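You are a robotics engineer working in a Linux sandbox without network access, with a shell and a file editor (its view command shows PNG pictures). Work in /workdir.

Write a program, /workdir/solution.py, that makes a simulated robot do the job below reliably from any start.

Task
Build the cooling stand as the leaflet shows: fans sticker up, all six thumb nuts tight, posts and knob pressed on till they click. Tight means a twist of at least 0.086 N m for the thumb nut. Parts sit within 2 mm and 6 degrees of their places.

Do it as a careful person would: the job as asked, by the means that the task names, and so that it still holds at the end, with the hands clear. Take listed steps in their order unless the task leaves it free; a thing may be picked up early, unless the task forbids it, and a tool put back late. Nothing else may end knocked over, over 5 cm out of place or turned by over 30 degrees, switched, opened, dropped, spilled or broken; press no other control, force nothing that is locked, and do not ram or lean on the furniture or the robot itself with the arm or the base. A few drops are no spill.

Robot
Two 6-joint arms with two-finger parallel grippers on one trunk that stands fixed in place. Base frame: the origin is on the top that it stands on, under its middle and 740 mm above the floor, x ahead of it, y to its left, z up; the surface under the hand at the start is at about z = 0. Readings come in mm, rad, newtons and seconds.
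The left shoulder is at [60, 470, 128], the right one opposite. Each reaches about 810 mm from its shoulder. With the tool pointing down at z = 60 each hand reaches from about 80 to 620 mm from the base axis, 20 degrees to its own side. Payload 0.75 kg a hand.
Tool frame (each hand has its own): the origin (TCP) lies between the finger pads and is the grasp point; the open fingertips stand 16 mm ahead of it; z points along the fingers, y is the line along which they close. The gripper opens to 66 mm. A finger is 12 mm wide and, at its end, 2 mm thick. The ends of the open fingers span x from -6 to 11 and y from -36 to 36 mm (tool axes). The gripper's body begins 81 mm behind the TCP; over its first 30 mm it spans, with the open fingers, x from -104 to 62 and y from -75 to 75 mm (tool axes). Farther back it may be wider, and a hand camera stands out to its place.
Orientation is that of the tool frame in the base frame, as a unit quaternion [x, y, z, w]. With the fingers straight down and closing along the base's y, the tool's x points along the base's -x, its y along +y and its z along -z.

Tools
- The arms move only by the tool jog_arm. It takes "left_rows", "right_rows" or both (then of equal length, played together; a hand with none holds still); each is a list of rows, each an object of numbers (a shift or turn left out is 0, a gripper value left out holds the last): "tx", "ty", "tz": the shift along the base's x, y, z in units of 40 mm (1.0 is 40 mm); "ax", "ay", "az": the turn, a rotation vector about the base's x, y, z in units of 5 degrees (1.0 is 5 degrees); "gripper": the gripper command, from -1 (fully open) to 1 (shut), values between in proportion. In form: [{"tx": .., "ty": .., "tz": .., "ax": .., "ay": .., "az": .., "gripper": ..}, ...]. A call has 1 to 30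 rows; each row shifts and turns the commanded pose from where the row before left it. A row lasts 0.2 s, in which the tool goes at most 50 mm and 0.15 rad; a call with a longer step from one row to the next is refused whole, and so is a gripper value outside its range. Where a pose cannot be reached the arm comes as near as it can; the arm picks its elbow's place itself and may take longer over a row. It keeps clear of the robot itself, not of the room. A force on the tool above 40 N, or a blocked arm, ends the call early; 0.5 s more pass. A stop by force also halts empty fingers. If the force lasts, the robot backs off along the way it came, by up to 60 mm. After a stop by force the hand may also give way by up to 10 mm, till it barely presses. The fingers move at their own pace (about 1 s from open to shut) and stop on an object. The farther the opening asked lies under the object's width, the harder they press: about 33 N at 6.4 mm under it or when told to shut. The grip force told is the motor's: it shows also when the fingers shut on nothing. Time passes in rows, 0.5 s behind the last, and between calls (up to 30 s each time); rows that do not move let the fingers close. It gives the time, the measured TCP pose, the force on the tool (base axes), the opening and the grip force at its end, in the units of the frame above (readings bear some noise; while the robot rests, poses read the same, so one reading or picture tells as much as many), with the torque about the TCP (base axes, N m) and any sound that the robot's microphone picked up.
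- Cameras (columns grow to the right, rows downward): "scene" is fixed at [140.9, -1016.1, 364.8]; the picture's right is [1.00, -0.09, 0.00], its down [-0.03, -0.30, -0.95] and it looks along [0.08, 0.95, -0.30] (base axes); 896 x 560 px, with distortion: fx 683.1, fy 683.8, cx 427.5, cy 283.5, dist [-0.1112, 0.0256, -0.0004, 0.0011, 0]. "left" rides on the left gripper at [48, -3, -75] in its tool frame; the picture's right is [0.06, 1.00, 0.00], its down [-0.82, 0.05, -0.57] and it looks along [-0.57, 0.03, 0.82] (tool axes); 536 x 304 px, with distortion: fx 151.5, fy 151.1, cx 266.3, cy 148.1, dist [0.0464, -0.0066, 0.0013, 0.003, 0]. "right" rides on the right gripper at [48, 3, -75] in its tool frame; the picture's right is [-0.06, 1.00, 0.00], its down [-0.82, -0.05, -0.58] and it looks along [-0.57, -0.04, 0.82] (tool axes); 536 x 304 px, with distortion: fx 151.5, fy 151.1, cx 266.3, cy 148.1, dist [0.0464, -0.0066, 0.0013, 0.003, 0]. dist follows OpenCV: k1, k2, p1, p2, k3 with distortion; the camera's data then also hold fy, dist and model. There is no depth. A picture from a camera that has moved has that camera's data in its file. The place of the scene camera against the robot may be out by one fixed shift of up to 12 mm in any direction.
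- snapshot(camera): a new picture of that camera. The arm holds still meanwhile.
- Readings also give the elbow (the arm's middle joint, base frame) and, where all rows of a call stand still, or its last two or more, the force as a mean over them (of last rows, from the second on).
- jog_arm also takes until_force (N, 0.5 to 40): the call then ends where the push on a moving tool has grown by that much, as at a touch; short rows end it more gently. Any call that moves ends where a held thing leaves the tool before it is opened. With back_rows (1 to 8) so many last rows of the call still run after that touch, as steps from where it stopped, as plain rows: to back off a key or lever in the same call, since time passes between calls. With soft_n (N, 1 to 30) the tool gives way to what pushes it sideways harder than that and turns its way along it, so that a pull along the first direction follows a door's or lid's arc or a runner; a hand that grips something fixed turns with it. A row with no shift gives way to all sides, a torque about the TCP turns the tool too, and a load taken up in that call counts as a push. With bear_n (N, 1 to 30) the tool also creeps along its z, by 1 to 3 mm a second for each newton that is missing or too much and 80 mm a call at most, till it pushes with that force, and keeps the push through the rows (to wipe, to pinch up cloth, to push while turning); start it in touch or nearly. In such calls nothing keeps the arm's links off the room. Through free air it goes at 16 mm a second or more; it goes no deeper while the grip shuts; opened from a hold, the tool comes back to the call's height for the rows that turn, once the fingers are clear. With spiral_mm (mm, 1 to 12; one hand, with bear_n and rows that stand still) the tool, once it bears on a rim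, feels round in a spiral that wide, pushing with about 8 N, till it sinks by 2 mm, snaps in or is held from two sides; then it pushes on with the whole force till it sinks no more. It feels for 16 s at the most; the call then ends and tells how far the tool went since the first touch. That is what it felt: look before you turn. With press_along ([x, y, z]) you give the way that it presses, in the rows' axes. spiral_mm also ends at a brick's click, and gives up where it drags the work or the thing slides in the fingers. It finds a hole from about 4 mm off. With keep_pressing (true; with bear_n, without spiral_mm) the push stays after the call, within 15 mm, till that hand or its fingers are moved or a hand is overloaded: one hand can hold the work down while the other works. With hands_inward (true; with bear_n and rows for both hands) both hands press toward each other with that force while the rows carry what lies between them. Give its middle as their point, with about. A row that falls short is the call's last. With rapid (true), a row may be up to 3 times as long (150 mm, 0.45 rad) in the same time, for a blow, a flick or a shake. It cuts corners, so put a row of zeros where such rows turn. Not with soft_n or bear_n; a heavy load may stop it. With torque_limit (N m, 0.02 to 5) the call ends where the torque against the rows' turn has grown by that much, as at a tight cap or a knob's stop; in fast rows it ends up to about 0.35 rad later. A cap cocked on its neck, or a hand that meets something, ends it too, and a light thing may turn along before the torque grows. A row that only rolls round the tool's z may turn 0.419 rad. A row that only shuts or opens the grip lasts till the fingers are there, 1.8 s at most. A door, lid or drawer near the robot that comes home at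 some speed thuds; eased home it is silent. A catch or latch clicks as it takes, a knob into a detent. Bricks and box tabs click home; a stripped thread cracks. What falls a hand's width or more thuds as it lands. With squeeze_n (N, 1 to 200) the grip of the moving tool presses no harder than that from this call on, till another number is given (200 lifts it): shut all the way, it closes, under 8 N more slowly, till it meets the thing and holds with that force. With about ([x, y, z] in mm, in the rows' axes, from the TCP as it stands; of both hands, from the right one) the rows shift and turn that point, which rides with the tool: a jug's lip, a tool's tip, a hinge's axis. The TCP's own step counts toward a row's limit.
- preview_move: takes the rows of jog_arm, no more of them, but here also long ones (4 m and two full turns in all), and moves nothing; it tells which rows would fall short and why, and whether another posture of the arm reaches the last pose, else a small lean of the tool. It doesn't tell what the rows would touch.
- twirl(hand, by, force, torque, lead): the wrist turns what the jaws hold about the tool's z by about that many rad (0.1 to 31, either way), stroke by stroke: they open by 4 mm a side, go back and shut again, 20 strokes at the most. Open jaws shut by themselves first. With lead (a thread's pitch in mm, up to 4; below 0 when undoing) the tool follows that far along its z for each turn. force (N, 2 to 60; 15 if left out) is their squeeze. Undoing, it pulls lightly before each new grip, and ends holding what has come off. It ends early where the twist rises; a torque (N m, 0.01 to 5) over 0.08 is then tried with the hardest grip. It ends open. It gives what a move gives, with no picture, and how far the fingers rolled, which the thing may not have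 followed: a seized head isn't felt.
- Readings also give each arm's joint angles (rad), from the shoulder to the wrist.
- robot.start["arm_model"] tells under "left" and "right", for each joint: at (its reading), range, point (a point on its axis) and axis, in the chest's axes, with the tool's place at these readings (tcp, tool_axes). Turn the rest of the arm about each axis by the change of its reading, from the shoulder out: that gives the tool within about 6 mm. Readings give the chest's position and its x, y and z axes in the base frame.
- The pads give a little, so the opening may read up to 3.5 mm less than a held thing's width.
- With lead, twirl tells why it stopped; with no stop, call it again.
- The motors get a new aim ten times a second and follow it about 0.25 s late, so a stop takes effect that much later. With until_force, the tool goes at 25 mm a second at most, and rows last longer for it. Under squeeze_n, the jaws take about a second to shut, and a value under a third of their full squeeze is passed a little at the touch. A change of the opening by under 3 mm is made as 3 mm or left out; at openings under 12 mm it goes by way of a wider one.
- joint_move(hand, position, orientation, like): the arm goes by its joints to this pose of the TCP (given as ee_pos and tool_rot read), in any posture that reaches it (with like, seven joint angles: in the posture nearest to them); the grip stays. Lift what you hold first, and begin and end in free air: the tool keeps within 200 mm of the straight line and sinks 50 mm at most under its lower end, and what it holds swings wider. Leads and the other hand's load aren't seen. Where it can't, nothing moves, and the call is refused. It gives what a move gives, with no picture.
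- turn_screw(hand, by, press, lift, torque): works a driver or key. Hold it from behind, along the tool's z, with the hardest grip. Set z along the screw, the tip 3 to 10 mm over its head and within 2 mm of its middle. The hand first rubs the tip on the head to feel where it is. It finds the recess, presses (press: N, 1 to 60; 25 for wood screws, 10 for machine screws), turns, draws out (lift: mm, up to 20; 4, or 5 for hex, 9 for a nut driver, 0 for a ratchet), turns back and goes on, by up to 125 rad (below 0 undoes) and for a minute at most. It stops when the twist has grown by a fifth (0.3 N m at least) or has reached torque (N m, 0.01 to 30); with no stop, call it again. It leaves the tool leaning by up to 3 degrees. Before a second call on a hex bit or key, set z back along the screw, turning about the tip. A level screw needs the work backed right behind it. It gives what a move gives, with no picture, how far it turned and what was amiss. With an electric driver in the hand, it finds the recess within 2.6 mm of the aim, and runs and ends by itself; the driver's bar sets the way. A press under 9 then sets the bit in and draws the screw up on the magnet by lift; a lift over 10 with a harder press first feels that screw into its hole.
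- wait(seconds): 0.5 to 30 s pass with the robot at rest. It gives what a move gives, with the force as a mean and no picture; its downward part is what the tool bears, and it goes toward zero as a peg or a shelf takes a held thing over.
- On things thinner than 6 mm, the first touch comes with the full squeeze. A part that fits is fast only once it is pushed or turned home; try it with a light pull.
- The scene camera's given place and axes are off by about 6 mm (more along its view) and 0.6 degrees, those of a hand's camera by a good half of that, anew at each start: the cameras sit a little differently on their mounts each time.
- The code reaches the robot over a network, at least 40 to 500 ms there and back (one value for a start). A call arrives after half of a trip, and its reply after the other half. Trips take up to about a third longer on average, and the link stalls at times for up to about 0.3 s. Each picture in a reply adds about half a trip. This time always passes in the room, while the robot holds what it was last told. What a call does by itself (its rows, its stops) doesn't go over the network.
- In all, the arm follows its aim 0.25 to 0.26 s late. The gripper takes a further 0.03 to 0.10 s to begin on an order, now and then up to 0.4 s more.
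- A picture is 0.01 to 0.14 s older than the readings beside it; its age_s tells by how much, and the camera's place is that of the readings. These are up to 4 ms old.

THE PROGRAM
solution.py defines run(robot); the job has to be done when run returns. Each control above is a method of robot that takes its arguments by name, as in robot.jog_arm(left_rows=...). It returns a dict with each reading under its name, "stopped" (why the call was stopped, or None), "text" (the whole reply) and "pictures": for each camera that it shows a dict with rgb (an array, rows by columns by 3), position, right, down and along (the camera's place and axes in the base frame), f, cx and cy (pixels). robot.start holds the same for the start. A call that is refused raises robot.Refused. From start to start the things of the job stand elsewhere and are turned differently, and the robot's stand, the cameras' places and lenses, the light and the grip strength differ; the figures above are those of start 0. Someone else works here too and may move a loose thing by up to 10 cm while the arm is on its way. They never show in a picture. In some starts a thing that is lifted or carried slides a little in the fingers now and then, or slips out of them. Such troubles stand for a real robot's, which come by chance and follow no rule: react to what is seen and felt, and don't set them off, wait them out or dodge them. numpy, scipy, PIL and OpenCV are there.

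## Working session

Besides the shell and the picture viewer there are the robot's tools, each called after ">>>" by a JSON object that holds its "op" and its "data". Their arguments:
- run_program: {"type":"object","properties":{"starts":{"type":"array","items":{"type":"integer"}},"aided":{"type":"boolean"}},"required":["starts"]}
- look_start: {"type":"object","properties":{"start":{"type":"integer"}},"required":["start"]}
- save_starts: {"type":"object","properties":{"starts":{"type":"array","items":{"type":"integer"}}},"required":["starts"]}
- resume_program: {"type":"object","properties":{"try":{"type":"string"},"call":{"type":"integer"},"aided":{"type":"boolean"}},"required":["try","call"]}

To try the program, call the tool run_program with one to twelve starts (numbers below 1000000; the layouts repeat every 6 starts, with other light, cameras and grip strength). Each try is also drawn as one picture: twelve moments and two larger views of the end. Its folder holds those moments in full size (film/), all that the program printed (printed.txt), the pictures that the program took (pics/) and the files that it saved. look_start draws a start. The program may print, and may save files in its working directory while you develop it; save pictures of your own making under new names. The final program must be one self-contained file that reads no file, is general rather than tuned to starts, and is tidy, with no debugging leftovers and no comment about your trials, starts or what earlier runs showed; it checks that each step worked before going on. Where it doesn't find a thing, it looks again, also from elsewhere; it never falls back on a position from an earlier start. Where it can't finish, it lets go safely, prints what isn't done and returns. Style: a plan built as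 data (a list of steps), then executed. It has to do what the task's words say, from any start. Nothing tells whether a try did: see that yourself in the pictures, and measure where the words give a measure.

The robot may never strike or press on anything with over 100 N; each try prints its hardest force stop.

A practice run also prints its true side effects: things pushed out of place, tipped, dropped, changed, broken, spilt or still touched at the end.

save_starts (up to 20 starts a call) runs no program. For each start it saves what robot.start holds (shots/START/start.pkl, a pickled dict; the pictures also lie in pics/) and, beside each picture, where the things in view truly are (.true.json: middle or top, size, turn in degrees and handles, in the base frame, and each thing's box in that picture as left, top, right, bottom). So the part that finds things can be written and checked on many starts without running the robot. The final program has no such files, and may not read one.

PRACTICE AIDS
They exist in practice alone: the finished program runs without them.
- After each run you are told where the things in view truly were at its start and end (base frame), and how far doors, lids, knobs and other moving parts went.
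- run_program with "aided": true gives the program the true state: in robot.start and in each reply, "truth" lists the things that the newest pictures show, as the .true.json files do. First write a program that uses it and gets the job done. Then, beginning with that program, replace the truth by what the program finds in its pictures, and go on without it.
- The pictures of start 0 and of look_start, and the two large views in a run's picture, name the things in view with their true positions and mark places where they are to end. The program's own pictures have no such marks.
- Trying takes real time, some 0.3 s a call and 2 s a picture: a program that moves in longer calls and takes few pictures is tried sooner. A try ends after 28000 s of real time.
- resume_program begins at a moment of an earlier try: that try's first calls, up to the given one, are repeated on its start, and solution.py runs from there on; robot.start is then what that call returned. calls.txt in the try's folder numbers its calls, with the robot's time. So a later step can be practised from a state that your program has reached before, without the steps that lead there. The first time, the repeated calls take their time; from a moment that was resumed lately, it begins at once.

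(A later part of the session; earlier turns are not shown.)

```bash
cd /workdir; sed -n 1500,1853p solution.py
```

```text
        pitches = (0, -8, 8, -15, 15, -22, 22, -30) + (30, -38, 38) * part.astray
        if part.tipped:
            pitches = range(-140, 141, 5)
        shifts = (0, -12, 12) + (-19, 19) * part.astray if kind.square else [0]
        for turn, pitch, shift in itertools.product(turns, pitches, shifts):
            grip = holding(kind, pitch * DEG, shift)
            tool = part.pose @ level(0, 0, 0, turn) @ grip
            spin = abs(wrapped(yaw_of(tool) + np.pi - bearing))
            lean = np.arccos(np.clip(-tool[2, 2], -1, 1))
            if spin < 155 * DEG and lean < TAKING_LEAN:
                points = apply(tool, hand)
                tight = crowding(self.bench.gaps(points, part)) + 20 * max(-points[:, 2].min(), 0)
                tried = sum(norm((tool - other)[:3, 3]) < 8 and abs(tool[:3, 1] @ other[:3, 1]) > 0.9
                            for other in self.missed)
                reach = norm((apply(tool, (0, 0, -40)) - arm.shoulder)[:2])
                cramped = max(135 + 40 * min(1.6 * np.sin(spin), 1) - reach, 0)  # by the arm's own body
                askew = 0.15 * abs(pitch) + 1.5 * max(abs(pitch) - (75 if kind.square else 45), 0)
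                cost = tight + 30 * tried + cramped + spin + 9 * lean + askew + 0.7 * abs(shift)
                ways.append((cost, turn, grip, tool))
        for cost, turn, grip, tool in sorted(ways, key=lambda way: way[0]):
            if arm.solve(raised(tool, TRAVEL_Z + 40 - tool[2, 3] / 2)) is not None and arm.solve(tool) is not None:
                yield cost, turn, grip

    def choose_grip(self, arm, part):
        """Turns the part's frame to the best way to take it, and returns the tool's pose in that frame."""
        ways = list(itertools.islice(self.grips(arm, part), 40))
        for margin, (_, turn, grip) in itertools.product((6, 2), ways):
            pose, inward = part.pose @ level(0, 0, 0, turn), frame(-margin * heading(arm.bearing(part.place)))
            if arm.allowed(inward @ pose @ grip, part.kind.travel_height):
                part.pose = pose
                return grip
        self.bench.loose.remove(part)
        raise Failed(f"no way to take the {part.kind.name}")

    def hover(self, arm, part, goal):
        near = norm((goal - arm.tool)[:2, 3]) < 30
        arm.travel(goal, 0 if near else part.kind.travel_height, part.kind.opening)
        if not part.tipped and not self.bench.see_again(arm.look(), part):
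            views = self.look_round(arm, part.middle, 240, WIDE_VIEWS)
            self.bench.enter_stray(find_standing(views, part.kind, part.place))
            raise Failed(f"the {part.kind.name} is not where it was")

    def pick(self, arm, part):
        kind = part.kind

        def over(height):
            return raised(part.pose @ grip, height)

        grip = self.choose_grip(arm, part)
        self.hover(arm, part, over(kind.grip_depth + max(TRAVEL_Z - part.pose[2, 3], 45)))
        grip = self.choose_grip(arm, part)
        self.hover(arm, part, over(kind.grip_depth + 25))
        part.astray |= kind is GUARD and part.pose[2, 3] < kind.rests_at - 2
        if part.astray and kind is GUARD:  # off its rails, the fingers find little room beside it
            grip = grip @ frame(-2.5 * UP)
        self.bench.loose.remove(part)
        self.lost.append(part)
        self.missed.append(over(0))
        arm.move(over(kind.grip_depth + 8))
        arm.settle(over(kind.grip_depth + 4), tolerance=0.8, tries=3, free=not part.astray)
        arm.move(over(0), step=8, free=False)
        short = np.clip(arm.tool[2, 3] - over(1)[2, 3], 0, kind.grip_depth)  # the fingers may meet what it lies on
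        arm.settle(over(short * part.astray), tolerance=0.8, free=not part.astray)
        if not kind.fills(arm.grip(0)):
            raise Failed(f"the fingers did not close on the {kind.name}")
        seen = inverse(arm.tool) @ part.pose
        arm.held = Sighting(kind, pointing_down((seen[0, 3], self.middle if arm is self.right else 0, seen[2, 3]),
                                                0, np.arctan2(seen[0, 2], -seen[2, 2])))
        self.lost.remove(part)
        self.missed = []
        if kind is GUARD and not part.astray:
            self.bench.rails.append(raised(part.pose, -kind.height))
        arm.rise(25)

    def free_spots(self, arm, kind):
        """Free spots of the table where the right arm can take a part well, the best first."""
        def cost(spot):
            reaches = [norm(spot - each.shoulder[:2]) for each in (arm, self.right)]
            rim = np.r_[spot, 0] + (kind.width / 2 + 12) * heading(np.arange(12) * np.pi / 6)
            return (0.15 * sum(max(0, reach - 545, 220 - reach) for reach in reaches)
                    + 0.01 * norm(spot - arm.tool[:2, 3]) + max(0, 20 - self.bench.gaps(rim).min()))

        return sorted(plane_grid(range(100, 420, 15), range(-520, 120, 15), 0)[..., :2].reshape(-1, 2), key=cost)[:100]

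    def put_down(self, arm):
        """Sets the held part on a free spot of the table, as nearly upright as the hand can lean."""
        bench, kind, held = self.bench, arm.held.kind, arm.held.pose
        pitch, hand = np.arctan2(-held[0, 2], -held[2, 2]), hand_points(kind.opening, kind.width)
        leaning = pointing_down((0, 0, 0), 0, np.clip(pitch, -SETTING_LEAN, SETTING_LEAN))
        corners = kind.corners(leaning @ held)
        foot = np.r_[corners.mean(0)[:2], np.vstack([corners, apply(leaning, hand)])[:, 2].min()]
        awkward = abs(pitch) > 32 * DEG
        height = kind.travel_height + 30 * awkward
        for spot, turn in itertools.product(self.free_spots(arm, kind), (0, 70, -70, 130, -130)[:1 + 4 * awkward]):
            tool = level(*spot, 0, arm.bearing(spot) + turn * DEG) @ frame(-foot) @ leaning
            fresh = all(norm((tool - other)[:2, 3]) > 40 for other in self.missed)
            if fresh and bench.gaps(apply(tool, hand)).min() > 3 + 5 * awkward and arm.allowed(tool, height):
                self.missed.append(tool)
                arm.travel(raised(tool, 15), height)
                arm.settle(raised(tool, 6), tolerance=1, tries=2)
                arm.move(raised(tool, -1), step=4, free=False)
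                self.release(arm)
                self.missed = []
                (self.lost if awkward else bench.loose).append(Sighting(kind, tool @ held, 0.5, 300.0))
                return
        raise Failed(f"no room to lay the {kind.name} down")

    def relay(self, part):
        """The left arm brings a part within reach of the right one."""
        self.park(self.right)
        if len(self.left.calibration.views) < ENOUGH_VIEWS:
            self.calibrate(self.left)
        self.pick(self.left, part)
        self.put_down(self.left)
        self.park(self.left)

    def release(self, arm):
        kind, arm.held = arm.held.kind, None
        arm.grip(kind.opening)
        arm.rise(kind.grip_depth + 12)

    def fetch(self, part):
        """The right arm takes a part, unless that first has to be brought nearer or set upright."""
        right, left = (next(self.grips(arm, part), [np.inf])[0] for arm in (self.right, self.left))
        if left + 3 < right and (right == np.inf or norm(part.place - self.right.shoulder[:2]) > 570):
            return self.relay(part)
        self.pick(self.right, part)
        held = self.right.held.pose
        if part.astray and (abs(held[0, 3]) > 9 or -held[2, 2] < np.cos(20 * DEG)):  # too awkward to work with
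            self.put_down(self.right)

    # ------------------------------------------------------------ putting parts on

    def best_turn(self, step, held):
        """The part's turn against the base that leaves the hand most room at its seat."""
        arm, bench, kind = self.right, self.bench, step.kind
        ahead = arm.bearing(bench.seat(step)[:3, 3]) - yaw_of(bench.base)

        def cost(turn):
            tool = bench.base @ level(*step.seat, turn) @ inverse(held)
            tight = 0 if kind.square else crowding(bench.gaps(apply(tool, hand_points(kind.opening))))
            return (tight + 0.05 * abs(wrapped(turn - ahead)) / DEG
                    + 100 * (arm.solve(raised(tool, 60)) is None))

        return min(np.arange(0, 360, 90 if kind.square else 10) * DEG, key=cost)

    def measure_held(self, picture):
        """Finds how the part sits in the right fingers."""
        arm = self.right
        held, pose = arm.held, arm.tool @ arm.held.pose
        if held.kind.square:
            fit = fit_part([picture], held.kind, pose, (3, 1, 2, 0.01, 0.1, 0.02), (4.5, 3.3, 2, 1.3, 0))
        else:
            fit = fit_outline(picture, held.kind, pose, (3, 0.3, 0.05, 0.003, 0.05 if held.kind is POST else 0.003))
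        if fit.support < 0.3:
            raise Failed(f"the {held.kind.name} is not seen in the fingers")
        held.pose = inverse(arm.tool) @ fit.pose
        if held.kind.square:
            self.middle = held.pose[1, 3]

    def line_up(self, step):
        """Brings the held part over its pin; returns the tool's pose at which the two touch."""
        arm, bench, kind = self.right, self.bench, step.kind
        touching = level(*step.seat[:2], step.pin + kind.height, self.best_turn(step, arm.held.pose))
        if not kind.square:
            backdrop = np.array([np.clip(step.seat[0], -100, 100), -30, 44 + kind.height])
            showing = frame(backdrop - 22 * touching[:3, 0], touching[:3, :3])
            arm.travel(bench.base @ showing @ inverse(arm.held.pose), kind.travel_height)
            self.measure_held(arm.look())
        arm.travel(raised(bench.base @ touching @ inverse(arm.held.pose), 10), kind.travel_height)
        picture = arm.look()
        if kind.square:
            self.measure_held(picture)
        picture.hide(kind.corners(arm.tool @ arm.held.pose))
        return self.locate_base(picture) @ touching @ inverse(arm.held.pose)

    def feel_in(self, step, touching):
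        """Sets the part down lightly, where its pin most likely is, till it sinks over the pin."""
        arm, search = self.right, PinSearch()
        underside = apply(arm.held.pose, -step.kind.height * UP)
        top, enough = touching[2, 3], min(0.6 * step.play, 4)
        for _ in range(12):
            goal = frame(search.best() + (top - touching[2, 3]) * UP) @ touching
            arm.settle(arm.calibration.tool(arm.swing(arm.solve(goal), 3)), underside)
            arm.follow([arm.swing(arm.q, top - depth - arm.tool[2, 3]) for depth in (0, 3)], free=False)
            height = np.inf
            while top - enough < arm.tool[2, 3] < height - 0.6:
                height = arm.tool[2, 3]
                arm.follow([arm.swing(arm.q, -3)], free=False)
            if arm.tool[2, 3] <= top - enough:
                return top
            search.missed(apply(arm.tool, underside) - apply(touching, underside))
            top = max(top, arm.tool[2, 3])
            arm.follow([arm.swing(arm.q, top + 3 - arm.tool[2, 3])], free=False)
        raise Failed(f"the {step.kind.name} does not go over its pin")

    def put_on(self, step):
        arm, bench, kind = self.right, self.bench, step.kind
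        if step in bench.built:
            return
        arm.sounds = ""
        for _ in range(6):
            if arm.held:
                break
            part = self.find_part(kind)
            offset = apply(inverse(bench.seat(step)), part.pose[:3, 3])
            if norm(offset[:2]) < 3 and offset[2] < (3 if kind.square else 6.5) and not part.tipped:
                bench.loose.remove(part)
                bench.built.append(step)
                return
            self.fetch(part)
        if not arm.held:
            raise Failed(f"the {kind.name} does not stay upright")
        touching = self.line_up(step)
        top = self.feel_in(step, touching)
        bottom = top - step.play + max(kind.grip_depth - kind.height, 0)
        arm.press(frame(arm.tool[:3, 3], touching[:3, :3]), bottom, 8 if kind.square else 0)
        if kind.square and arm.tool[2, 3] > bottom + 4:
            raise Failed(f"the {kind.name} jams on the studs")
        bench.built.append(step)
        self.release(arm)

    def take_nut(self, step, offset, afresh):
        """Grips the nut on its stud with the wrist wound back, offset along the pads."""
        arm = self.right

        def wound():
            top = self.bench.seat(step)[:3, 3] + UP
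            return level(*top, arm.bearing(top) + WIND) @ holding(NUT) @ frame((PAD_MIDDLE - offset, 0, 0))

        if afresh or arm.adrift:
            arm.travel(raised(wound(), 22), wound()[2, 3] + 22, NUT.width + 10)
            self.locate_base(arm.look(), 0)
            arm.move(raised(wound(), 4), step=8)
        else:
            arm.follow([arm.swing(arm.q, 3)], free=False)
            arm.roll(-WIND - arm.q[5])
        arm.settle(wound(), tolerance=0.8, tries=3)
        if not NUT.fills(arm.grip(0)):
            raise Failed("the fingers did not close on the nut")
        arm.follow([arm.swing(arm.q, -1.5)], free=False)

    def screw_down(self, step):
        """Turns the nut down in long strokes, and once it bears, slowly till it is tight."""
        arm, bears, tight = self.right, False, NUT_TWIST
        for stroke in range(20):
            self.take_nut(step, 2.0 if bears else 0.5, stroke % 4 == 0)
            if bears:
                stopped = arm.roll(0.6, 0.05, torque_limit=tight)
            else:
                stopped = arm.roll(WIND - arm.q[5], 0.2, torque_limit=0.045)
            arm.grip(NUT.width + 10)
            if bears and "torque" in str(stopped):
                arm.rise(20)
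                return
            tight = max(tight - 0.015 * bears, 0.1)
            bears = bool(stopped) and not bears
        raise Failed("the nut does not come tight")

    def press_home(self, step):
        """Presses on the part's top with the shut fingertips till it snaps home."""
        arm = self.right
        if "snap" in arm.sounds:
            return
        top = self.bench.seat(step)[:3, 3]
        tool = pointing_down(top, arm.bearing(top)) @ frame((-2.5, 0, -TIP))
        arm.travel(raised(tool, 12), tool[2, 3] + 12, 0)
        arm.grip(0)
        arm.settle(raised(tool, 5), tolerance=0.8)
        arm.press(tool, tool[2, 3] - 4, 32)
        arm.rise(15)
        if "snap" not in arm.sounds:
            raise Failed(f"the {step.kind.name} did not click")

    def check(self, step):
        """Makes sure in a picture that the part sits at its place."""
        arm, bench, kind = self.right, self.bench, step.kind
        top = bench.seat(step)[:3, 3]
        picture = self.look_at(arm, top, 140, arm.bearing(top))
        if picture is None:
            raise Failed(f"the {kind.name}'s place cannot be looked at")
        seat = self.locate_base(picture) @ frame(step.seat)
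        fit = fit_part([picture], kind, seat, (0.4, 0.4, 3, 0.03, 0.03, 0.02), (4, 3, 2, 0))
        high = fit.pose[2, 3] > seat[2, 3] + 4
        if fit.support < (0.6 if kind.square else 0.3) or high and kind.square:
            bench.built.remove(step)
            self.lost.append(Sighting(kind, seat))
            raise Failed(f"the {kind.name} is not at its place")
        if high:
            raise Failed(f"the {kind.name} stands too high")

    # ------------------------------------------------------------ when something goes wrong

    def lift_clear(self):
        """Notes what has left the fingers, and lifts the hands over all that is on the table."""
        for arm in (self.left, self.right):
            if arm.held and not arm.held.kind.fills(arm.opening):
                self.lost.append(Sighting(arm.held.kind, arm.tool @ arm.held.pose))
                arm.held = None
            if arm.tool[2, 3] < TRAVEL_Z + TIP:
                if not arm.held:
                    arm.grip(min(arm.opening + 12, FULL_OPENING))
                arm.rise(TRAVEL_Z + TIP + 10 - arm.tool[2, 3])

    def recover(self):
        """Gets ready to try a step again; a part that twice would not go on is gripped afresh."""
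        self.lift_clear()
        if self.left.held:
            self.put_down(self.left)
        if self.left.tool[1, 3] < 300:
            self.park(self.left)
        if len(self.right.calibration.views) >= ENOUGH_VIEWS:
            self.find_base_again()
        if self.right.held and self.right.held is self.fumbled:
            self.put_down(self.right)
        self.fumbled = self.right.held

    def withdraw(self, _step=None):
        """Lays down whatever is held and takes both hands away."""
        self.lift_clear()
        for arm in (self.left, self.right):
            if arm.held:
                self.put_down(arm)
            self.park(arm)


# ---------------------------------------------------------------------------- carrying out the plan

ATTEMPTS = 10


def carry_out(builder, step):
    """Tries a step till it works, whatever goes wrong in it; tells whether it did."""
    for attempt in range(ATTEMPTS):
        try:
            if attempt:
                builder.recover()
            for action in step.actions:
                getattr(builder, action)(step)
            return True
        except Exception as trouble:
            print(f"{step.name}: {trouble}")
    return False


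def run(robot):
    builder, plan = Builder(robot), make_plan()
    for number, step in enumerate(plan):
        if not carry_out(builder, step):
            carry_out(builder, plan[-1])
            print("Not done:", ", ".join(undone.name for undone in plan[number:] if undone.kind) or step.name)
            return
    print("The cooling stand is built.")
```

```bash
cd /workdir/dev && python3 mkf.py && cp ../solution.py final_037.py && md5sum ../solution.py
```

```text
1853 lines; long:
unused ['run']
undefined []
daae78c8701f8cc610992f222034fcdf  ../solution.py
```

>>> {"op": "run_program", "data": {"starts": [73,88,89,90,91,92,93,94,95,96,97,98]}}

```text
start 73: the program ran to its end; ended at 3013 s after 1596 calls; force stops 0; side effects: none; picture: runs/037_start73/film.png
truly, at the start (base frame, mm): cooling stand base middle [258.0, -204.0, 31.0], turned -87.0 degrees; dust filter middle [95.0, -29.0, 4.0], turned -55.0 degrees; white fan middle [179.0, -5.0, 8.0], turned -99.0 degrees; finger guard middle [269.0, -416.0, 11.0], turned -96.0 degrees; dust filter middle [212.0, 108.0, 4.0], turned -75.0 degrees; white fan middle [256.0, -3.0, 8.0], turned -76.0 degrees; finger guard middle [351.0, -425.0, 11.0], turned -96.0 degrees; dust filter middle [308.0, 114.0, 4.0], turned -89.0 degrees; white fan middle [414.0, -20.0, 8.0], turned -74.0 degrees; finger guard middle [432.0, -434.0, 11.0], turned -96.0 degrees; thumb nut middle [312.0, 1.0, 6.0], turned 90.0 degrees; thumb nut middle [434.0, -184.0, 6.0], turned 111.0 degrees; thumb nut middle [367.0, -115.0, 6.0], turned 115.0 degrees; thumb nut middle [431.0, -243.0, 6.0], turned 63.0 degrees; thumb nut middle [377.0, -239.0, 6.0], turned 102.0 degrees; thumb nut middle [393.0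, -282.0, 6.0], turned 78.0 degrees
truly, at the end (base frame, mm): cooling stand base middle [256.0, -205.0, 31.0], turned -87.0 degrees; dust filter middle [271.0, -204.0, 32.0], turned 94.0 degrees; white fan middle [271.0, -204.0, 43.0], turned -87.0 degrees; finger guard middle [267.0, -129.0, 52.0], turned 3.0 degrees; dust filter middle [267.0, -128.0, 32.0], turned 3.0 degrees; white fan middle [275.0, -278.0, 43.0], turned -177.0 degrees; finger guard middle [271.0, -204.0, 52.0], turned 3.0 degrees; dust filter middle [275.0, -279.0, 32.0], turned -177.0 degrees; white fan middle [267.0, -129.0, 43.0], turned 3.0 degrees; finger guard middle [275.0, -279.0, 52.0], turned -87.0 degrees; thumb nut middle [255.0, -260.0, 60.0], turned 66.0 degrees; thumb nut middle [250.0, -185.0, 60.0], turned 87.0 degrees; thumb nut middle [288.0, -148.0, 60.0], turned 116.0 degrees; thumb nut middle [292.0, -222.0, 60.0], turned 13.0 degrees; thumb nut middle [297.0, -297.0, 60.0], turned 93.0 degrees; thumb nut middle [246.0, -110.0, 60.0], turned 65.0 degrees
The cooling stand is built.

start 88: the program ran to its end; ended at 2506 s after 1372 calls; force stops 0; side effects: none; picture: runs/037_start88/film.png
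truly, at the start (base frame, mm): cooling stand base middle [248.0, -216.0, 31.0], turned -105.0 degrees; dust filter middle [151.0, 81.0, 4.0], turned -91.0 degrees; white fan middle [202.0, -13.0, 8.0], turned -84.0 degrees; finger guard middle [222.0, -420.0, 11.0], turned -94.0 degrees; dust filter middle [297.0, 93.0, 4.0], turned -77.0 degrees; white fan middle [279.0, 3.0, 8.0], turned -103.0 degrees; finger guard middle [304.0, -425.0, 11.0], turned -94.0 degrees; dust filter middle [435.0, 99.0, 4.0], turned -89.0 degrees; white fan middle [412.0, 1.0, 8.0], turned -78.0 degrees; finger guard middle [386.0, -431.0, 11.0], turned -94.0 degrees; thumb nut middle [434.0, -220.0, 6.0], turned 65.0 degrees; thumb nut middle [386.0, -138.0, 6.0], turned 104.0 degrees; thumb nut middle [388.0, -203.0, 6.0], turned 91.0 degrees; thumb nut middle [422.0, -281.0, 6.0], turned 82.0 degrees; thumb nut middle [386.0, -289.0, 6.0], turned 92.0 degrees; thumb nut middle [419.0, -331.0, 6.0], turned 111.0 degrees
truly, at the end (base frame, mm): cooling stand base middle [246.0, -216.0, 31.0], turned -105.0 degrees; dust filter middle [281.0, -148.0, 32.0], turned -105.0 degrees; white fan middle [260.0, -220.0, 43.0], turned -105.0 degrees; finger guard middle [240.0, -293.0, 52.0], turned -16.0 degrees; dust filter middle [261.0, -221.0, 32.0], turned -105.0 degrees; white fan middle [280.0, -149.0, 43.0], turned -15.0 degrees; finger guard middle [281.0, -148.0, 52.0], turned -16.0 degrees; dust filter middle [240.0, -293.0, 32.0], turned -105.0 degrees; white fan middle [240.0, -293.0, 43.0], turned -15.0 degrees; finger guard middle [260.0, -221.0, 52.0], turned -16.0 degrees; thumb nut middle [246.0, -196.0, 60.0], turned 5.0 degrees; thumb nut middle [274.0, -245.0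, 60.0], turned 99.0 degrees; thumb nut middle [266.0, -124.0, 60.0], turned 88.0 degrees; thumb nut middle [254.0, -317.0, 60.0], turned 76.0 degrees; thumb nut middle [294.0, -173.0, 60.0], turned 43.0 degrees; thumb nut middle [227.0, -268.0, 60.0], turned 123.0 degrees
The cooling stand is built.

start 89: the program ran to its end; ended at 2595 s after 1437 calls; force stops 0; side effects: none; picture: runs/037_start89/film.png
truly, at the start (base frame, mm): cooling stand base middle [224.0, -209.0, 31.0], turned -68.0 degrees; dust filter middle [226.0, 123.0, 4.0], turned -82.0 degrees; white fan middle [145.0, 2.0, 8.0], turned -95.0 degrees; finger guard middle [261.0, -418.0, 11.0], turned -90.0 degrees; dust filter middle [296.0, 97.0, 4.0], turned -87.0 degrees; white fan middle [313.0, -8.0, 8.0], turned -90.0 degrees; finger guard middle [343.0, -418.0, 11.0], turned -90.0 degrees; dust filter middle [382.0, 123.0, 4.0], turned -77.0 degrees; white fan middle [429.0, 4.0, 8.0], turned -90.0 degrees; finger guard middle [425.0, -418.0, 11.0], turned -90.0 degrees; thumb nut middle [400.0, -47.0, 6.0], turned 59.0 degrees; thumb nut middle [425.0, -213.0, 6.0], turned 72.0 degrees; thumb nut middle [377.0, -118.0, 6.0], turned 103.0 degrees; thumb nut middle [371.0, -240.0, 6.0], turned 125.0 degrees; thumb nut middle [402.0, -284.0, 6.0], turned 84.0 degrees; thumb nut middle [427.0, -353.0, 6.0], turned 55.0 degrees
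truly, at the end (base frame, mm): cooling stand base middle [218.0, -215.0, 31.0], turned -68.0 degrees; dust filter middle [232.0, -210.0, 32.0], turned -158.0 degrees; white fan middle [232.0, -209.0, 43.0], turned -158.0 degrees; finger guard middle [232.0, -210.0, 52.0], turned -68.0 degrees; dust filter middle [205.0, -140.0, 32.0], turned -158.0 degrees; white fan middle [205.0, -139.0, 43.0], turned -158.0 degrees; finger guard middle [204.0, -140.0, 52.0], turned -68.0 degrees; dust filter middle [260.0, -279.0, 32.0], turned 112.0 degrees; white fan middle [259.0, -279.0, 43.0], turned -68.0 degrees; finger guard middle [259.0, -279.0, 52.0], turned -69.0 degrees; thumb nut middle [206.0, -198.0, 60.0], turned 25.0 degrees; thumb nut middle [258.0, -220.0, 60.0], turned 70.0 degrees; thumb nut middle [234.0, -268.0, 60.0], turned 138.0 degrees; thumb nut middle [230.0, -151.0, 60.0], turned 107.0 degrees; thumb nut middle [178.0, -128.0, 60.0], turned 126.0 degrees; thumb nut middle [286.0, -290.0, 60.0], turned -25.0 degrees
dust filter 1: the dust filter is not where it was
The cooling stand is built.

start 90: the program ran to its end; ended at 2791 s after 1546 calls; force stops 0; side effects: none; picture: runs/037_start90/film.png
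truly, at the start (base frame, mm): cooling stand base middle [274.0, -206.0, 31.0], turned -85.0 degrees; dust filter middle [198.0, 60.0, 4.0], turned -81.0 degrees; white fan middle [104.0, -21.0, 8.0], turned -71.0 degrees; finger guard middle [268.0, -420.0, 11.0], turned -84.0 degrees; dust filter middle [309.0, 107.0, 4.0], turned -69.0 degrees; white fan middle [280.0, 4.0, 8.0], turned -89.0 degrees; finger guard middle [349.0, -411.0, 11.0], turned -84.0 degrees; dust filter middle [406.0, 96.0, 4.0], turned -80.0 degrees; white fan middle [421.0, -31.0, 8.0], turned -92.0 degrees; finger guard middle [431.0, -402.0, 11.0], turned -84.0 degrees; thumb nut middle [419.0, -179.0, 6.0], turned 127.0 degrees; thumb nut middle [399.0, -93.0, 6.0], turned 96.0 degrees; thumb nut middle [384.0, -168.0, 6.0], turned 99.0 degrees; thumb nut middle [405.0, -246.0, 6.0], turned 80.0 degrees; thumb nut middle [447.0, -247.0, 6.0], turned 80.0 degrees; thumb nut middle [422.0, -313.0, 6.0], turned 66.0 degrees
truly, at the end (base frame, mm): cooling stand base middle [268.0, -209.0, 31.0], turned -83.0 degrees; dust filter middle [274.0, -132.0, 32.0], turned 7.0 degrees; white fan middle [292.0, -282.0, 43.0], turned -83.0 degrees; finger guard middle [275.0, -133.0, 52.0], turned 7.0 degrees; dust filter middle [283.0, -207.0, 32.0], turned -173.0 degrees; white fan middle [274.0, -133.0, 43.0], turned -83.0 degrees; finger guard middle [283.0, -208.0, 52.0], turned -83.0 degrees; dust filter middle [292.0, -282.0, 32.0], turned -173.0 degrees; white fan middle [283.0, -207.0, 43.0], turned -173.0 degrees; finger guard middle [292.0, -281.0, 52.0], turned -83.0 degrees; thumb nut middle [305.0, -225.0, 60.0], turned 104.0 degrees; thumb nut middle [252.0, -115.0, 60.0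], turned 96.0 degrees; thumb nut middle [261.0, -190.0, 60.0], turned 99.0 degrees; thumb nut middle [297.0, -150.0, 60.0], turned 107.0 degrees; thumb nut middle [314.0, -299.0, 60.0], turned -73.0 degrees; thumb nut middle [270.0, -264.0, 60.0], turned 68.0 degrees
dust filter 2: the dust filter is not where it was
thumb nut 6: the thumb nut is not where it was
The cooling stand is built.

start 91: the program ran to its end; ended at 2716 s after 1406 calls; force stops 0; side effects: none; picture: runs/037_start91/film.png
truly, at the start (base frame, mm): cooling stand base middle [258.0, -204.0, 31.0], turned -87.0 degrees; dust filter middle [95.0, -29.0, 4.0], turned -55.0 degrees; white fan middle [179.0, -5.0, 8.0], turned -99.0 degrees; finger guard middle [269.0, -416.0, 11.0], turned -96.0 degrees; dust filter middle [212.0, 108.0, 4.0], turned -75.0 degrees; white fan middle [256.0, -3.0, 8.0], turned -76.0 degrees; finger guard middle [351.0, -425.0, 11.0], turned -96.0 degrees; dust filter middle [308.0, 114.0, 4.0], turned -89.0 degrees; white fan middle [414.0, -20.0, 8.0], turned -74.0 degrees; finger guard middle [432.0, -434.0, 11.0], turned -96.0 degrees; thumb nut middle [312.0, 1.0, 6.0], turned 90.0 degrees; thumb nut middle [434.0, -184.0, 6.0], turned 111.0 degrees; thumb nut middle [367.0, -115.0, 6.0], turned 115.0 degrees; thumb nut middle [431.0, -243.0, 6.0], turned 63.0 degrees; thumb nut middle [377.0, -239.0, 6.0], turned 102.0 degrees; thumb nut middle [393.0, -282.0, 6.0], turned 78.0 degrees
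truly, at the end (base frame, mm): cooling stand base middle [256.0, -205.0, 31.0], turned -86.0 degrees; dust filter middle [265.0, -129.0, 32.0], turned 4.0 degrees; white fan middle [270.0, -205.0, 43.0], turned -86.0 degrees; finger guard middle [265.0, -130.0, 52.0], turned 4.0 degrees; dust filter middle [271.0, -204.0, 32.0], turned 4.0 degrees; white fan middle [276.0, -279.0, 43.0], turned -176.0 degrees; finger guard middle [270.0, -205.0, 52.0], turned 4.0 degrees; dust filter middle [275.0, -279.0, 32.0], turned -86.0 degrees; white fan middle [265.0, -129.0, 43.0], turned 4.0 degrees; finger guard middle [275.0, -279.0, 52.0], turned -86.0 degrees; thumb nut middle [297.0, -297.0, 60.0], turned 55.0 degrees; thumb nut middle [249.0, -185.0, 60.0], turned 33.0 degrees; thumb nut middle [287.0, -148.0, 60.0], turned 77.0 degrees; thumb nut middle [292.0, -223.0, 60.0], turned 3.0 degrees; thumb nut middle [254.0, -260.0, 60.0], turned 113.0 degrees; thumb nut middle [244.0, -111.0, 60.0], turned 101.0 degrees
The cooling stand is built.

start 92: the program ran to its end; ended at 2746 s after 1346 calls; force stops 0; side effects: none; picture: runs/037_start92/film.png
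truly, at the start (base frame, mm): cooling stand base middle [224.0, -214.0, 31.0], turned -114.0 degrees; dust filter middle [226.0, 117.0, 4.0], turned -113.0 degrees; white fan middle [169.0, -1.0, 8.0], turned -70.0 degrees; finger guard middle [251.0, -436.0, 11.0], turned -89.0 degrees; dust filter middle [306.0, 90.0, 4.0], turned -90.0 degrees; white fan middle [280.0, -3.0, 8.0], turned -110.0 degrees; finger guard middle [333.0, -435.0, 11.0], turned -89.0 degrees; dust filter middle [398.0, 94.0, 4.0], turned -67.0 degrees; white fan middle [402.0, 0.0, 8.0], turned -80.0 degrees; finger guard middle [415.0, -433.0, 11.0], turned -89.0 degrees; thumb nut middle [435.0, -149.0, 6.0], turned 110.0 degrees; thumb nut middle [452.0, -238.0, 6.0], turned 88.0 degrees; thumb nut middle [390.0, -130.0, 6.0], turned 100.0 degrees; thumb nut middle [406.0, -192.0, 6.0], turned 102.0 degrees; thumb nut middle [403.0, -256.0, 6.0], turned 105.0 degrees; thumb nut middle [409.0, -315.0, 6.0], turned 128.0 degrees
truly, at the end (base frame, mm): cooling stand base middle [223.0, -215.0, 31.0], turned -114.0 degrees; dust filter middle [268.0, -152.0, 32.0], turned 156.0 degrees; white fan middle [237.0, -220.0, 43.0], turned -114.0 degrees; finger guard middle [267.0, -152.0, 52.0], turned -24.0 degrees; dust filter middle [237.0, -220.0, 32.0], turned 156.0 degrees; white fan middle [267.0, -152.0, 43.0], turned -114.0 degrees; finger guard middle [237.0, -221.0, 52.0], turned -24.0 degrees; dust filter middle [206.0, -289.0, 32.0], turned 156.0 degrees; white fan middle [206.0, -289.0, 43.0], turned -24.0 degrees; finger guard middle [206.0, -289.0, 52.0], turned -24.0 degrees; thumb nut middle [217.0, -316.0, 60.0], turned 0.0 degrees; thumb nut middle [197.0, -263.0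, 60.0], turned -20.0 degrees; thumb nut middle [227.0, -194.0, 60.0], turned 90.0 degrees; thumb nut middle [278.0, -178.0, 60.0], turned 95.0 degrees; thumb nut middle [257.0, -126.0, 60.0], turned 80.0 degrees; thumb nut middle [247.0, -247.0, 60.0], turned 119.0 degrees
The cooling stand is built.

start 93: the program ran to its end; ended at 2671 s after 1448 calls; force stops 0; side effects: none; picture: runs/037_start93/film.png
truly, at the start (base frame, mm): cooling stand base middle [241.0, -199.0, 31.0], turned -90.0 degrees; dust filter middle [115.0, -49.0, 4.0], turned -105.0 degrees; white fan middle [110.0, -134.0, 8.0], turned -82.0 degrees; finger guard middle [179.0, -389.0, 11.0], turned -95.0 degrees; dust filter middle [203.0, 118.0, 4.0], turned -91.0 degrees; white fan middle [275.0, 5.0, 8.0], turned -96.0 degrees; finger guard middle [260.0, -395.0, 11.0], turned -95.0 degrees; dust filter middle [472.0, 73.0, 4.0], turned -76.0 degrees; white fan middle [387.0, -6.0, 8.0], turned -94.0 degrees; finger guard middle [342.0, -402.0, 11.0], turned -95.0 degrees; thumb nut middle [403.0, -89.0, 6.0], turned 92.0 degrees; thumb nut middle [345.0, -140.0, 6.0], turned 78.0 degrees; thumb nut middle [352.0, -187.0, 6.0], turned 97.0 degrees; thumb nut middle [347.0, -268.0, 6.0], turned 122.0 degrees; thumb nut middle [415.0, -300.0, 6.0], turned 104.0 degrees; thumb nut middle [395.0, -208.0, 6.0], turned 99.0 degrees
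truly, at the end (base frame, mm): cooling stand base middle [241.0, -199.0, 31.0], turned -90.0 degrees; dust filter middle [256.0, -124.0, 32.0], turned 0.0 degrees; white fan middle [256.0, -199.0, 43.0], turned -90.0 degrees; finger guard middle [256.0, -275.0, 52.0], turned -91.0 degrees; dust filter middle [256.0, -199.0, 32.0], turned 180.0 degrees; white fan middle [256.0, -125.0, 43.0], turned -90.0 degrees; finger guard middle [256.0, -200.0, 52.0], turned 0.0 degrees; dust filter middle [255.0, -275.0, 32.0], turned 90.0 degrees; white fan middle [256.0, -274.0, 43.0], turned 180.0 degrees; finger guard middle [256.0, -125.0, 52.0], turned -1.0 degrees; thumb nut middle [236.0, -104.0, 60.0], turned 39.0 degrees; thumb nut middle [236.0, -254.0, 60.0], turned 134.0 degrees; thumb nut middle [276.0, -295.0, 60.0], turned 103.0 degrees; thumb nut middle [236.0, -179.0, 60.0], turned 104.0 degrees; thumb nut middle [276.0, -220.0, 60.0], turned 116.0 degrees; thumb nut middle [276.0, -145.0, 60.0], turned 113.0 degrees
post 3: something is in the right hand's way
The cooling stand is built.

start 94: the program ran to its end; ended at 2860 s after 1547 calls; force stops 0; side effects: none; picture: runs/037_start94/film.png
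truly, at the start (base frame, mm): cooling stand base middle [248.0, -216.0, 31.0], turned -105.0 degrees; dust filter middle [151.0, 81.0, 4.0], turned -91.0 degrees; white fan middle [202.0, -13.0, 8.0], turned -84.0 degrees; finger guard middle [222.0, -420.0, 11.0], turned -94.0 degrees; dust filter middle [297.0, 93.0, 4.0], turned -77.0 degrees; white fan middle [279.0, 3.0, 8.0], turned -103.0 degrees; finger guard middle [304.0, -425.0, 11.0], turned -94.0 degrees; dust filter middle [435.0, 99.0, 4.0], turned -89.0 degrees; white fan middle [412.0, 1.0, 8.0], turned -78.0 degrees; finger guard middle [386.0, -431.0, 11.0], turned -94.0 degrees; thumb nut middle [434.0, -220.0, 6.0], turned 65.0 degrees; thumb nut middle [386.0, -138.0, 6.0], turned 104.0 degrees; thumb nut middle [388.0, -203.0, 6.0], turned 91.0 degrees; thumb nut middle [422.0, -281.0, 6.0], turned 82.0 degrees; thumb nut middle [386.0, -289.0, 6.0], turned 92.0 degrees; thumb nut middle [419.0, -331.0, 6.0], turned 111.0 degrees
truly, at the end (base frame, mm): cooling stand base middle [245.0, -218.0, 31.0], turned -105.0 degrees; dust filter middle [280.0, -149.0, 32.0], turned -105.0 degrees; white fan middle [260.0, -222.0, 43.0], turned -105.0 degrees; finger guard middle [240.0, -294.0, 52.0], turned -15.0 degrees; dust filter middle [259.0, -222.0, 32.0], turned -105.0 degrees; white fan middle [279.0, -149.0, 43.0], turned -15.0 degrees; finger guard middle [279.0, -149.0, 52.0], turned -15.0 degrees; dust filter middle [240.0, -294.0, 32.0], turned 165.0 degrees; white fan middle [240.0, -294.0, 43.0], turned -15.0 degrees; finger guard middle [259.0, -221.0, 52.0], turned -15.0 degrees; thumb nut middle [255.0, -318.0, 60.0], turned 28.0 degrees; thumb nut middle [293.0, -174.0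, 60.0], turned 40.0 degrees; thumb nut middle [246.0, -197.0, 60.0], turned 32.0 degrees; thumb nut middle [226.0, -269.0, 60.0], turned 53.0 degrees; thumb nut middle [265.0, -125.0, 60.0], turned 80.0 degrees; thumb nut middle [274.0, -246.0, 60.0], turned 94.0 degrees
dust filter 3: the dust filter is not where it was
finger guard 3: the finger guard is not where it was
finger guard 3: the finger guard is not where it was
The cooling stand is built.

start 95: the program ran to its end; ended at 2893 s after 1407 calls; force stops 0; side effects: none; picture: runs/037_start95/film.png
truly, at the start (base frame, mm): cooling stand base middle [224.0, -209.0, 31.0], turned -68.0 degrees; dust filter middle [226.0, 123.0, 4.0], turned -82.0 degrees; white fan middle [145.0, 2.0, 8.0], turned -95.0 degrees; finger guard middle [261.0, -418.0, 11.0], turned -90.0 degrees; dust filter middle [296.0, 97.0, 4.0], turned -87.0 degrees; white fan middle [313.0, -8.0, 8.0], turned -90.0 degrees; finger guard middle [343.0, -418.0, 11.0], turned -90.0 degrees; dust filter middle [382.0, 123.0, 4.0], turned -77.0 degrees; white fan middle [429.0, 4.0, 8.0], turned -90.0 degrees; finger guard middle [425.0, -418.0, 11.0], turned -90.0 degrees; thumb nut middle [400.0, -47.0, 6.0], turned 59.0 degrees; thumb nut middle [425.0, -213.0, 6.0], turned 72.0 degrees; thumb nut middle [377.0, -118.0, 6.0], turned 103.0 degrees; thumb nut middle [371.0, -240.0, 6.0], turned 125.0 degrees; thumb nut middle [402.0, -284.0, 6.0], turned 84.0 degrees; thumb nut middle [426.0, -353.0, 6.0], turned 55.0 degrees
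truly, at the end (base frame, mm): cooling stand base middle [218.0, -214.0, 31.0], turned -67.0 degrees; dust filter middle [232.0, -208.0, 32.0], turned -157.0 degrees; white fan middle [202.0, -140.0, 43.0], turned -157.0 degrees; finger guard middle [232.0, -209.0, 52.0], turned -67.0 degrees; dust filter middle [203.0, -139.0, 32.0], turned 113.0 degrees; white fan middle [233.0, -208.0, 43.0], turned -157.0 degrees; finger guard middle [202.0, -140.0, 52.0], turned -67.0 degrees; dust filter middle [262.0, -278.0, 32.0], turned -157.0 degrees; white fan middle [262.0, -277.0, 43.0], turned -67.0 degrees; finger guard middle [262.0, -277.0, 52.0], turned -67.0 degrees; thumb nut middle [176.0, -129.0, 60.0], turned 56.0 degrees; thumb nut middle [235.0, -267.0, 60.0], turned 60.0 degrees; thumb nut middle [288.0, -288.0, 60.0], turned 112.0 degrees; thumb nut middle [229.0, -150.0, 60.0], turned 153.0 degrees; thumb nut middle [206.0, -198.0, 60.0], turned 76.0 degrees; thumb nut middle [258.0, -219.0, 60.0], turned 68.0 degrees
The cooling stand is built.

start 96: the program ran to its end; ended at 2604 s after 1461 calls; force stops 0; side effects: none; picture: runs/037_start96/film.png
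truly, at the start (base frame, mm): cooling stand base middle [274.0, -206.0, 31.0], turned -85.0 degrees; dust filter middle [198.0, 60.0, 4.0], turned -81.0 degrees; white fan middle [104.0, -21.0, 8.0], turned -71.0 degrees; finger guard middle [268.0, -420.0, 11.0], turned -84.0 degrees; dust filter middle [309.0, 107.0, 4.0], turned -69.0 degrees; white fan middle [280.0, 4.0, 8.0], turned -89.0 degrees; finger guard middle [349.0, -411.0, 11.0], turned -84.0 degrees; dust filter middle [406.0, 96.0, 4.0], turned -80.0 degrees; white fan middle [421.0, -31.0, 8.0], turned -92.0 degrees; finger guard middle [431.0, -402.0, 11.0], turned -84.0 degrees; thumb nut middle [419.0, -179.0, 6.0], turned 127.0 degrees; thumb nut middle [399.0, -93.0, 6.0], turned 96.0 degrees; thumb nut middle [384.0, -168.0, 6.0], turned 99.0 degrees; thumb nut middle [405.0, -246.0, 6.0], turned 80.0 degrees; thumb nut middle [447.0, -247.0, 6.0], turned 80.0 degrees; thumb nut middle [422.0, -313.0, 6.0], turned 66.0 degrees
truly, at the end (base frame, mm): cooling stand base middle [274.0, -206.0, 31.0], turned -85.0 degrees; dust filter middle [281.0, -130.0, 32.0], turned -85.0 degrees; white fan middle [295.0, -280.0, 43.0], turned -85.0 degrees; finger guard middle [288.0, -205.0, 52.0], turned -85.0 degrees; dust filter middle [289.0, -205.0, 32.0], turned -85.0 degrees; white fan middle [281.0, -130.0, 43.0], turned -85.0 degrees; finger guard middle [282.0, -130.0, 52.0], turned 5.0 degrees; dust filter middle [295.0, -280.0, 32.0], turned -175.0 degrees; white fan middle [288.0, -205.0, 43.0], turned -175.0 degrees; finger guard middle [295.0, -279.0, 52.0], turned -85.0 degrees; thumb nut middle [317.0, -297.0, 60.0], turned 97.0 degrees; thumb nut middle [260.0, -112.0, 60.0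], turned -21.0 degrees; thumb nut middle [274.0, -261.0, 60.0], turned 124.0 degrees; thumb nut middle [304.0, -148.0, 60.0], turned 40.0 degrees; thumb nut middle [267.0, -186.0, 60.0], turned 91.0 degrees; thumb nut middle [310.0, -223.0, 60.0], turned 8.0 degrees
dust filter 2: the left arm stopped: stopped in row 11 (left hand): the held thing left the tool; the commanded pose is now the measured one
dust filter 3: the right arm stopped: stopped in row 24 (right hand): the held thing left the tool; the commanded pose is now the measured one
thumb nut 3: the thumb nut is not where it was
post 4: the base is not where it was
The cooling stand is built.

start 97: the program ran to its end; ended at 2877 s after 1386 calls; force stops 0; side effects: none; picture: runs/037_start97/film.png
truly, at the start (base frame, mm): cooling stand base middle [258.0, -204.0, 31.0], turned -87.0 degrees; dust filter middle [95.0, -29.0, 4.0], turned -55.0 degrees; white fan middle [179.0, -5.0, 8.0], turned -99.0 degrees; finger guard middle [269.0, -416.0, 11.0], turned -96.0 degrees; dust filter middle [212.0, 108.0, 4.0], turned -75.0 degrees; white fan middle [256.0, -3.0, 8.0], turned -76.0 degrees; finger guard middle [351.0, -425.0, 11.0], turned -96.0 degrees; dust filter middle [308.0, 114.0, 4.0], turned -89.0 degrees; white fan middle [414.0, -20.0, 8.0], turned -74.0 degrees; finger guard middle [432.0, -434.0, 11.0], turned -96.0 degrees; thumb nut middle [312.0, 1.0, 6.0], turned 90.0 degrees; thumb nut middle [434.0, -184.0, 6.0], turned 111.0 degrees; thumb nut middle [367.0, -115.0, 6.0], turned 115.0 degrees; thumb nut middle [431.0, -243.0, 6.0], turned 63.0 degrees; thumb nut middle [377.0, -239.0, 6.0], turned 102.0 degrees; thumb nut middle [393.0, -282.0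, 6.0], turned 78.0 degrees
truly, at the end (base frame, mm): cooling stand base middle [256.0, -205.0, 31.0], turned -87.0 degrees; dust filter middle [266.0, -130.0, 32.0], turned 4.0 degrees; white fan middle [270.0, -205.0, 43.0], turned -87.0 degrees; finger guard middle [266.0, -130.0, 52.0], turned 3.0 degrees; dust filter middle [271.0, -205.0, 32.0], turned -177.0 degrees; white fan middle [275.0, -280.0, 43.0], turned -177.0 degrees; finger guard middle [270.0, -205.0, 52.0], turned 3.0 degrees; dust filter middle [275.0, -279.0, 32.0], turned -176.0 degrees; white fan middle [266.0, -130.0, 43.0], turned 3.0 degrees; finger guard middle [275.0, -280.0, 52.0], turned -87.0 degrees; thumb nut middle [245.0, -111.0, 60.0], turned 70.0 degrees; thumb nut middle [292.0, -223.0, 60.0], turned 101.0 degrees; thumb nut middle [287.0, -149.0, 60.0], turned 109.0 degrees; thumb nut middle [254.0, -261.0, 60.0], turned 46.0 degrees; thumb nut middle [296.0, -298.0, 60.0], turned 89.0 degrees; thumb nut middle [249.0, -186.0, 60.0], turned 109.0 degrees
dust filter 2: the dust filter is not where it was
The cooling stand is built.

start 98: the program ran to its end; ended at 3457 s after 1538 calls; force stops 0; side effects: none; picture: runs/037_start98/film.png
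truly, at the start (base frame, mm): cooling stand base middle [224.0, -214.0, 31.0], turned -114.0 degrees; dust filter middle [226.0, 117.0, 4.0], turned -113.0 degrees; white fan middle [169.0, -1.0, 8.0], turned -70.0 degrees; finger guard middle [251.0, -436.0, 11.0], turned -89.0 degrees; dust filter middle [306.0, 90.0, 4.0], turned -90.0 degrees; white fan middle [280.0, -3.0, 8.0], turned -110.0 degrees; finger guard middle [333.0, -435.0, 11.0], turned -89.0 degrees; dust filter middle [398.0, 94.0, 4.0], turned -67.0 degrees; white fan middle [402.0, 0.0, 8.0], turned -80.0 degrees; finger guard middle [415.0, -434.0, 11.0], turned -89.0 degrees; thumb nut middle [435.0, -149.0, 6.0], turned 110.0 degrees; thumb nut middle [452.0, -238.0, 6.0], turned 88.0 degrees; thumb nut middle [390.0, -130.0, 6.0], turned 100.0 degrees; thumb nut middle [406.0, -192.0, 6.0], turned 102.0 degrees; thumb nut middle [403.0, -256.0, 6.0], turned 105.0 degrees; thumb nut middle [409.0, -315.0, 6.0], turned 128.0 degrees
truly, at the end (base frame, mm): cooling stand base middle [220.0, -219.0, 31.0], turned -115.0 degrees; dust filter middle [265.0, -158.0, 32.0], turned 155.0 degrees; white fan middle [233.0, -226.0, 43.0], turned -115.0 degrees; finger guard middle [265.0, -158.0, 52.0], turned -25.0 degrees; dust filter middle [234.0, -226.0, 32.0], turned 155.0 degrees; white fan middle [265.0, -157.0, 43.0], turned -115.0 degrees; finger guard middle [234.0, -225.0, 52.0], turned -24.0 degrees; dust filter middle [203.0, -294.0, 32.0], turned 155.0 degrees; white fan middle [203.0, -294.0, 43.0], turned -25.0 degrees; finger guard middle [203.0, -294.0, 52.0], turned -25.0 degrees; thumb nut middle [213.0, -320.0, 60.0], turned -66.0 degrees; thumb nut middle [193.0,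 -267.0, 60.0], turned -41.0 degrees; thumb nut middle [255.0, -131.0, 60.0], turned 87.0 degrees; thumb nut middle [275.0, -184.0, 60.0], turned 91.0 degrees; thumb nut middle [224.0, -199.0, 60.0], turned 64.0 degrees; thumb nut middle [244.0, -252.0, 60.0], turned 52.0 degrees
dust filter 1: the dust filter is not where it was
finger guard 3: the finger guard does not go over its pin
The cooling stand is built.
```

```bash
cd /workdir; ls runs/037_start73 runs/037_start73/film; cat runs/037_start73/printed.txt | tail -20; head -20 runs/037_start73/calls.txt | cut -c1-300; du -sh runs; df -h . | tail -1
```

```text
runs/037_start73:
calls.txt
film
film.png
pics
printed.txt
solution.py

runs/037_start73/film:
00_0s.png
01_81s.png
02_164s.png
03_263s.png
04_498s.png
05_763s.png
06_1044s.png
07_1445s.png
08_1985s.png
09_2326s.png
10_2714s.png
11_3013s.png
The cooling stand is built.
1 2.6 s jog_arm
2 5.1 s jog_arm
3 8.6 s jog_arm
4 8.7 s snapshot
5 10.2 s preview_move
6 12.6 s jog_arm
7 12.8 s snapshot
8 13.1 s preview_move
9 16.4 s jog_arm
10 16.5 s snapshot
11 16.8 s preview_move
12 19.8 s jog_arm
13 20.1 s snapshot
14 20.4 s preview_move
15 24.1 s jog_arm
16 24.2 s snapshot
17 24.5 s preview_move
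18 28.2 s jog_arm
19 28.4 s snapshot
20 28.7 s preview_move
15G	runs
/dev/vda        252G   18G   65G  22% /
```

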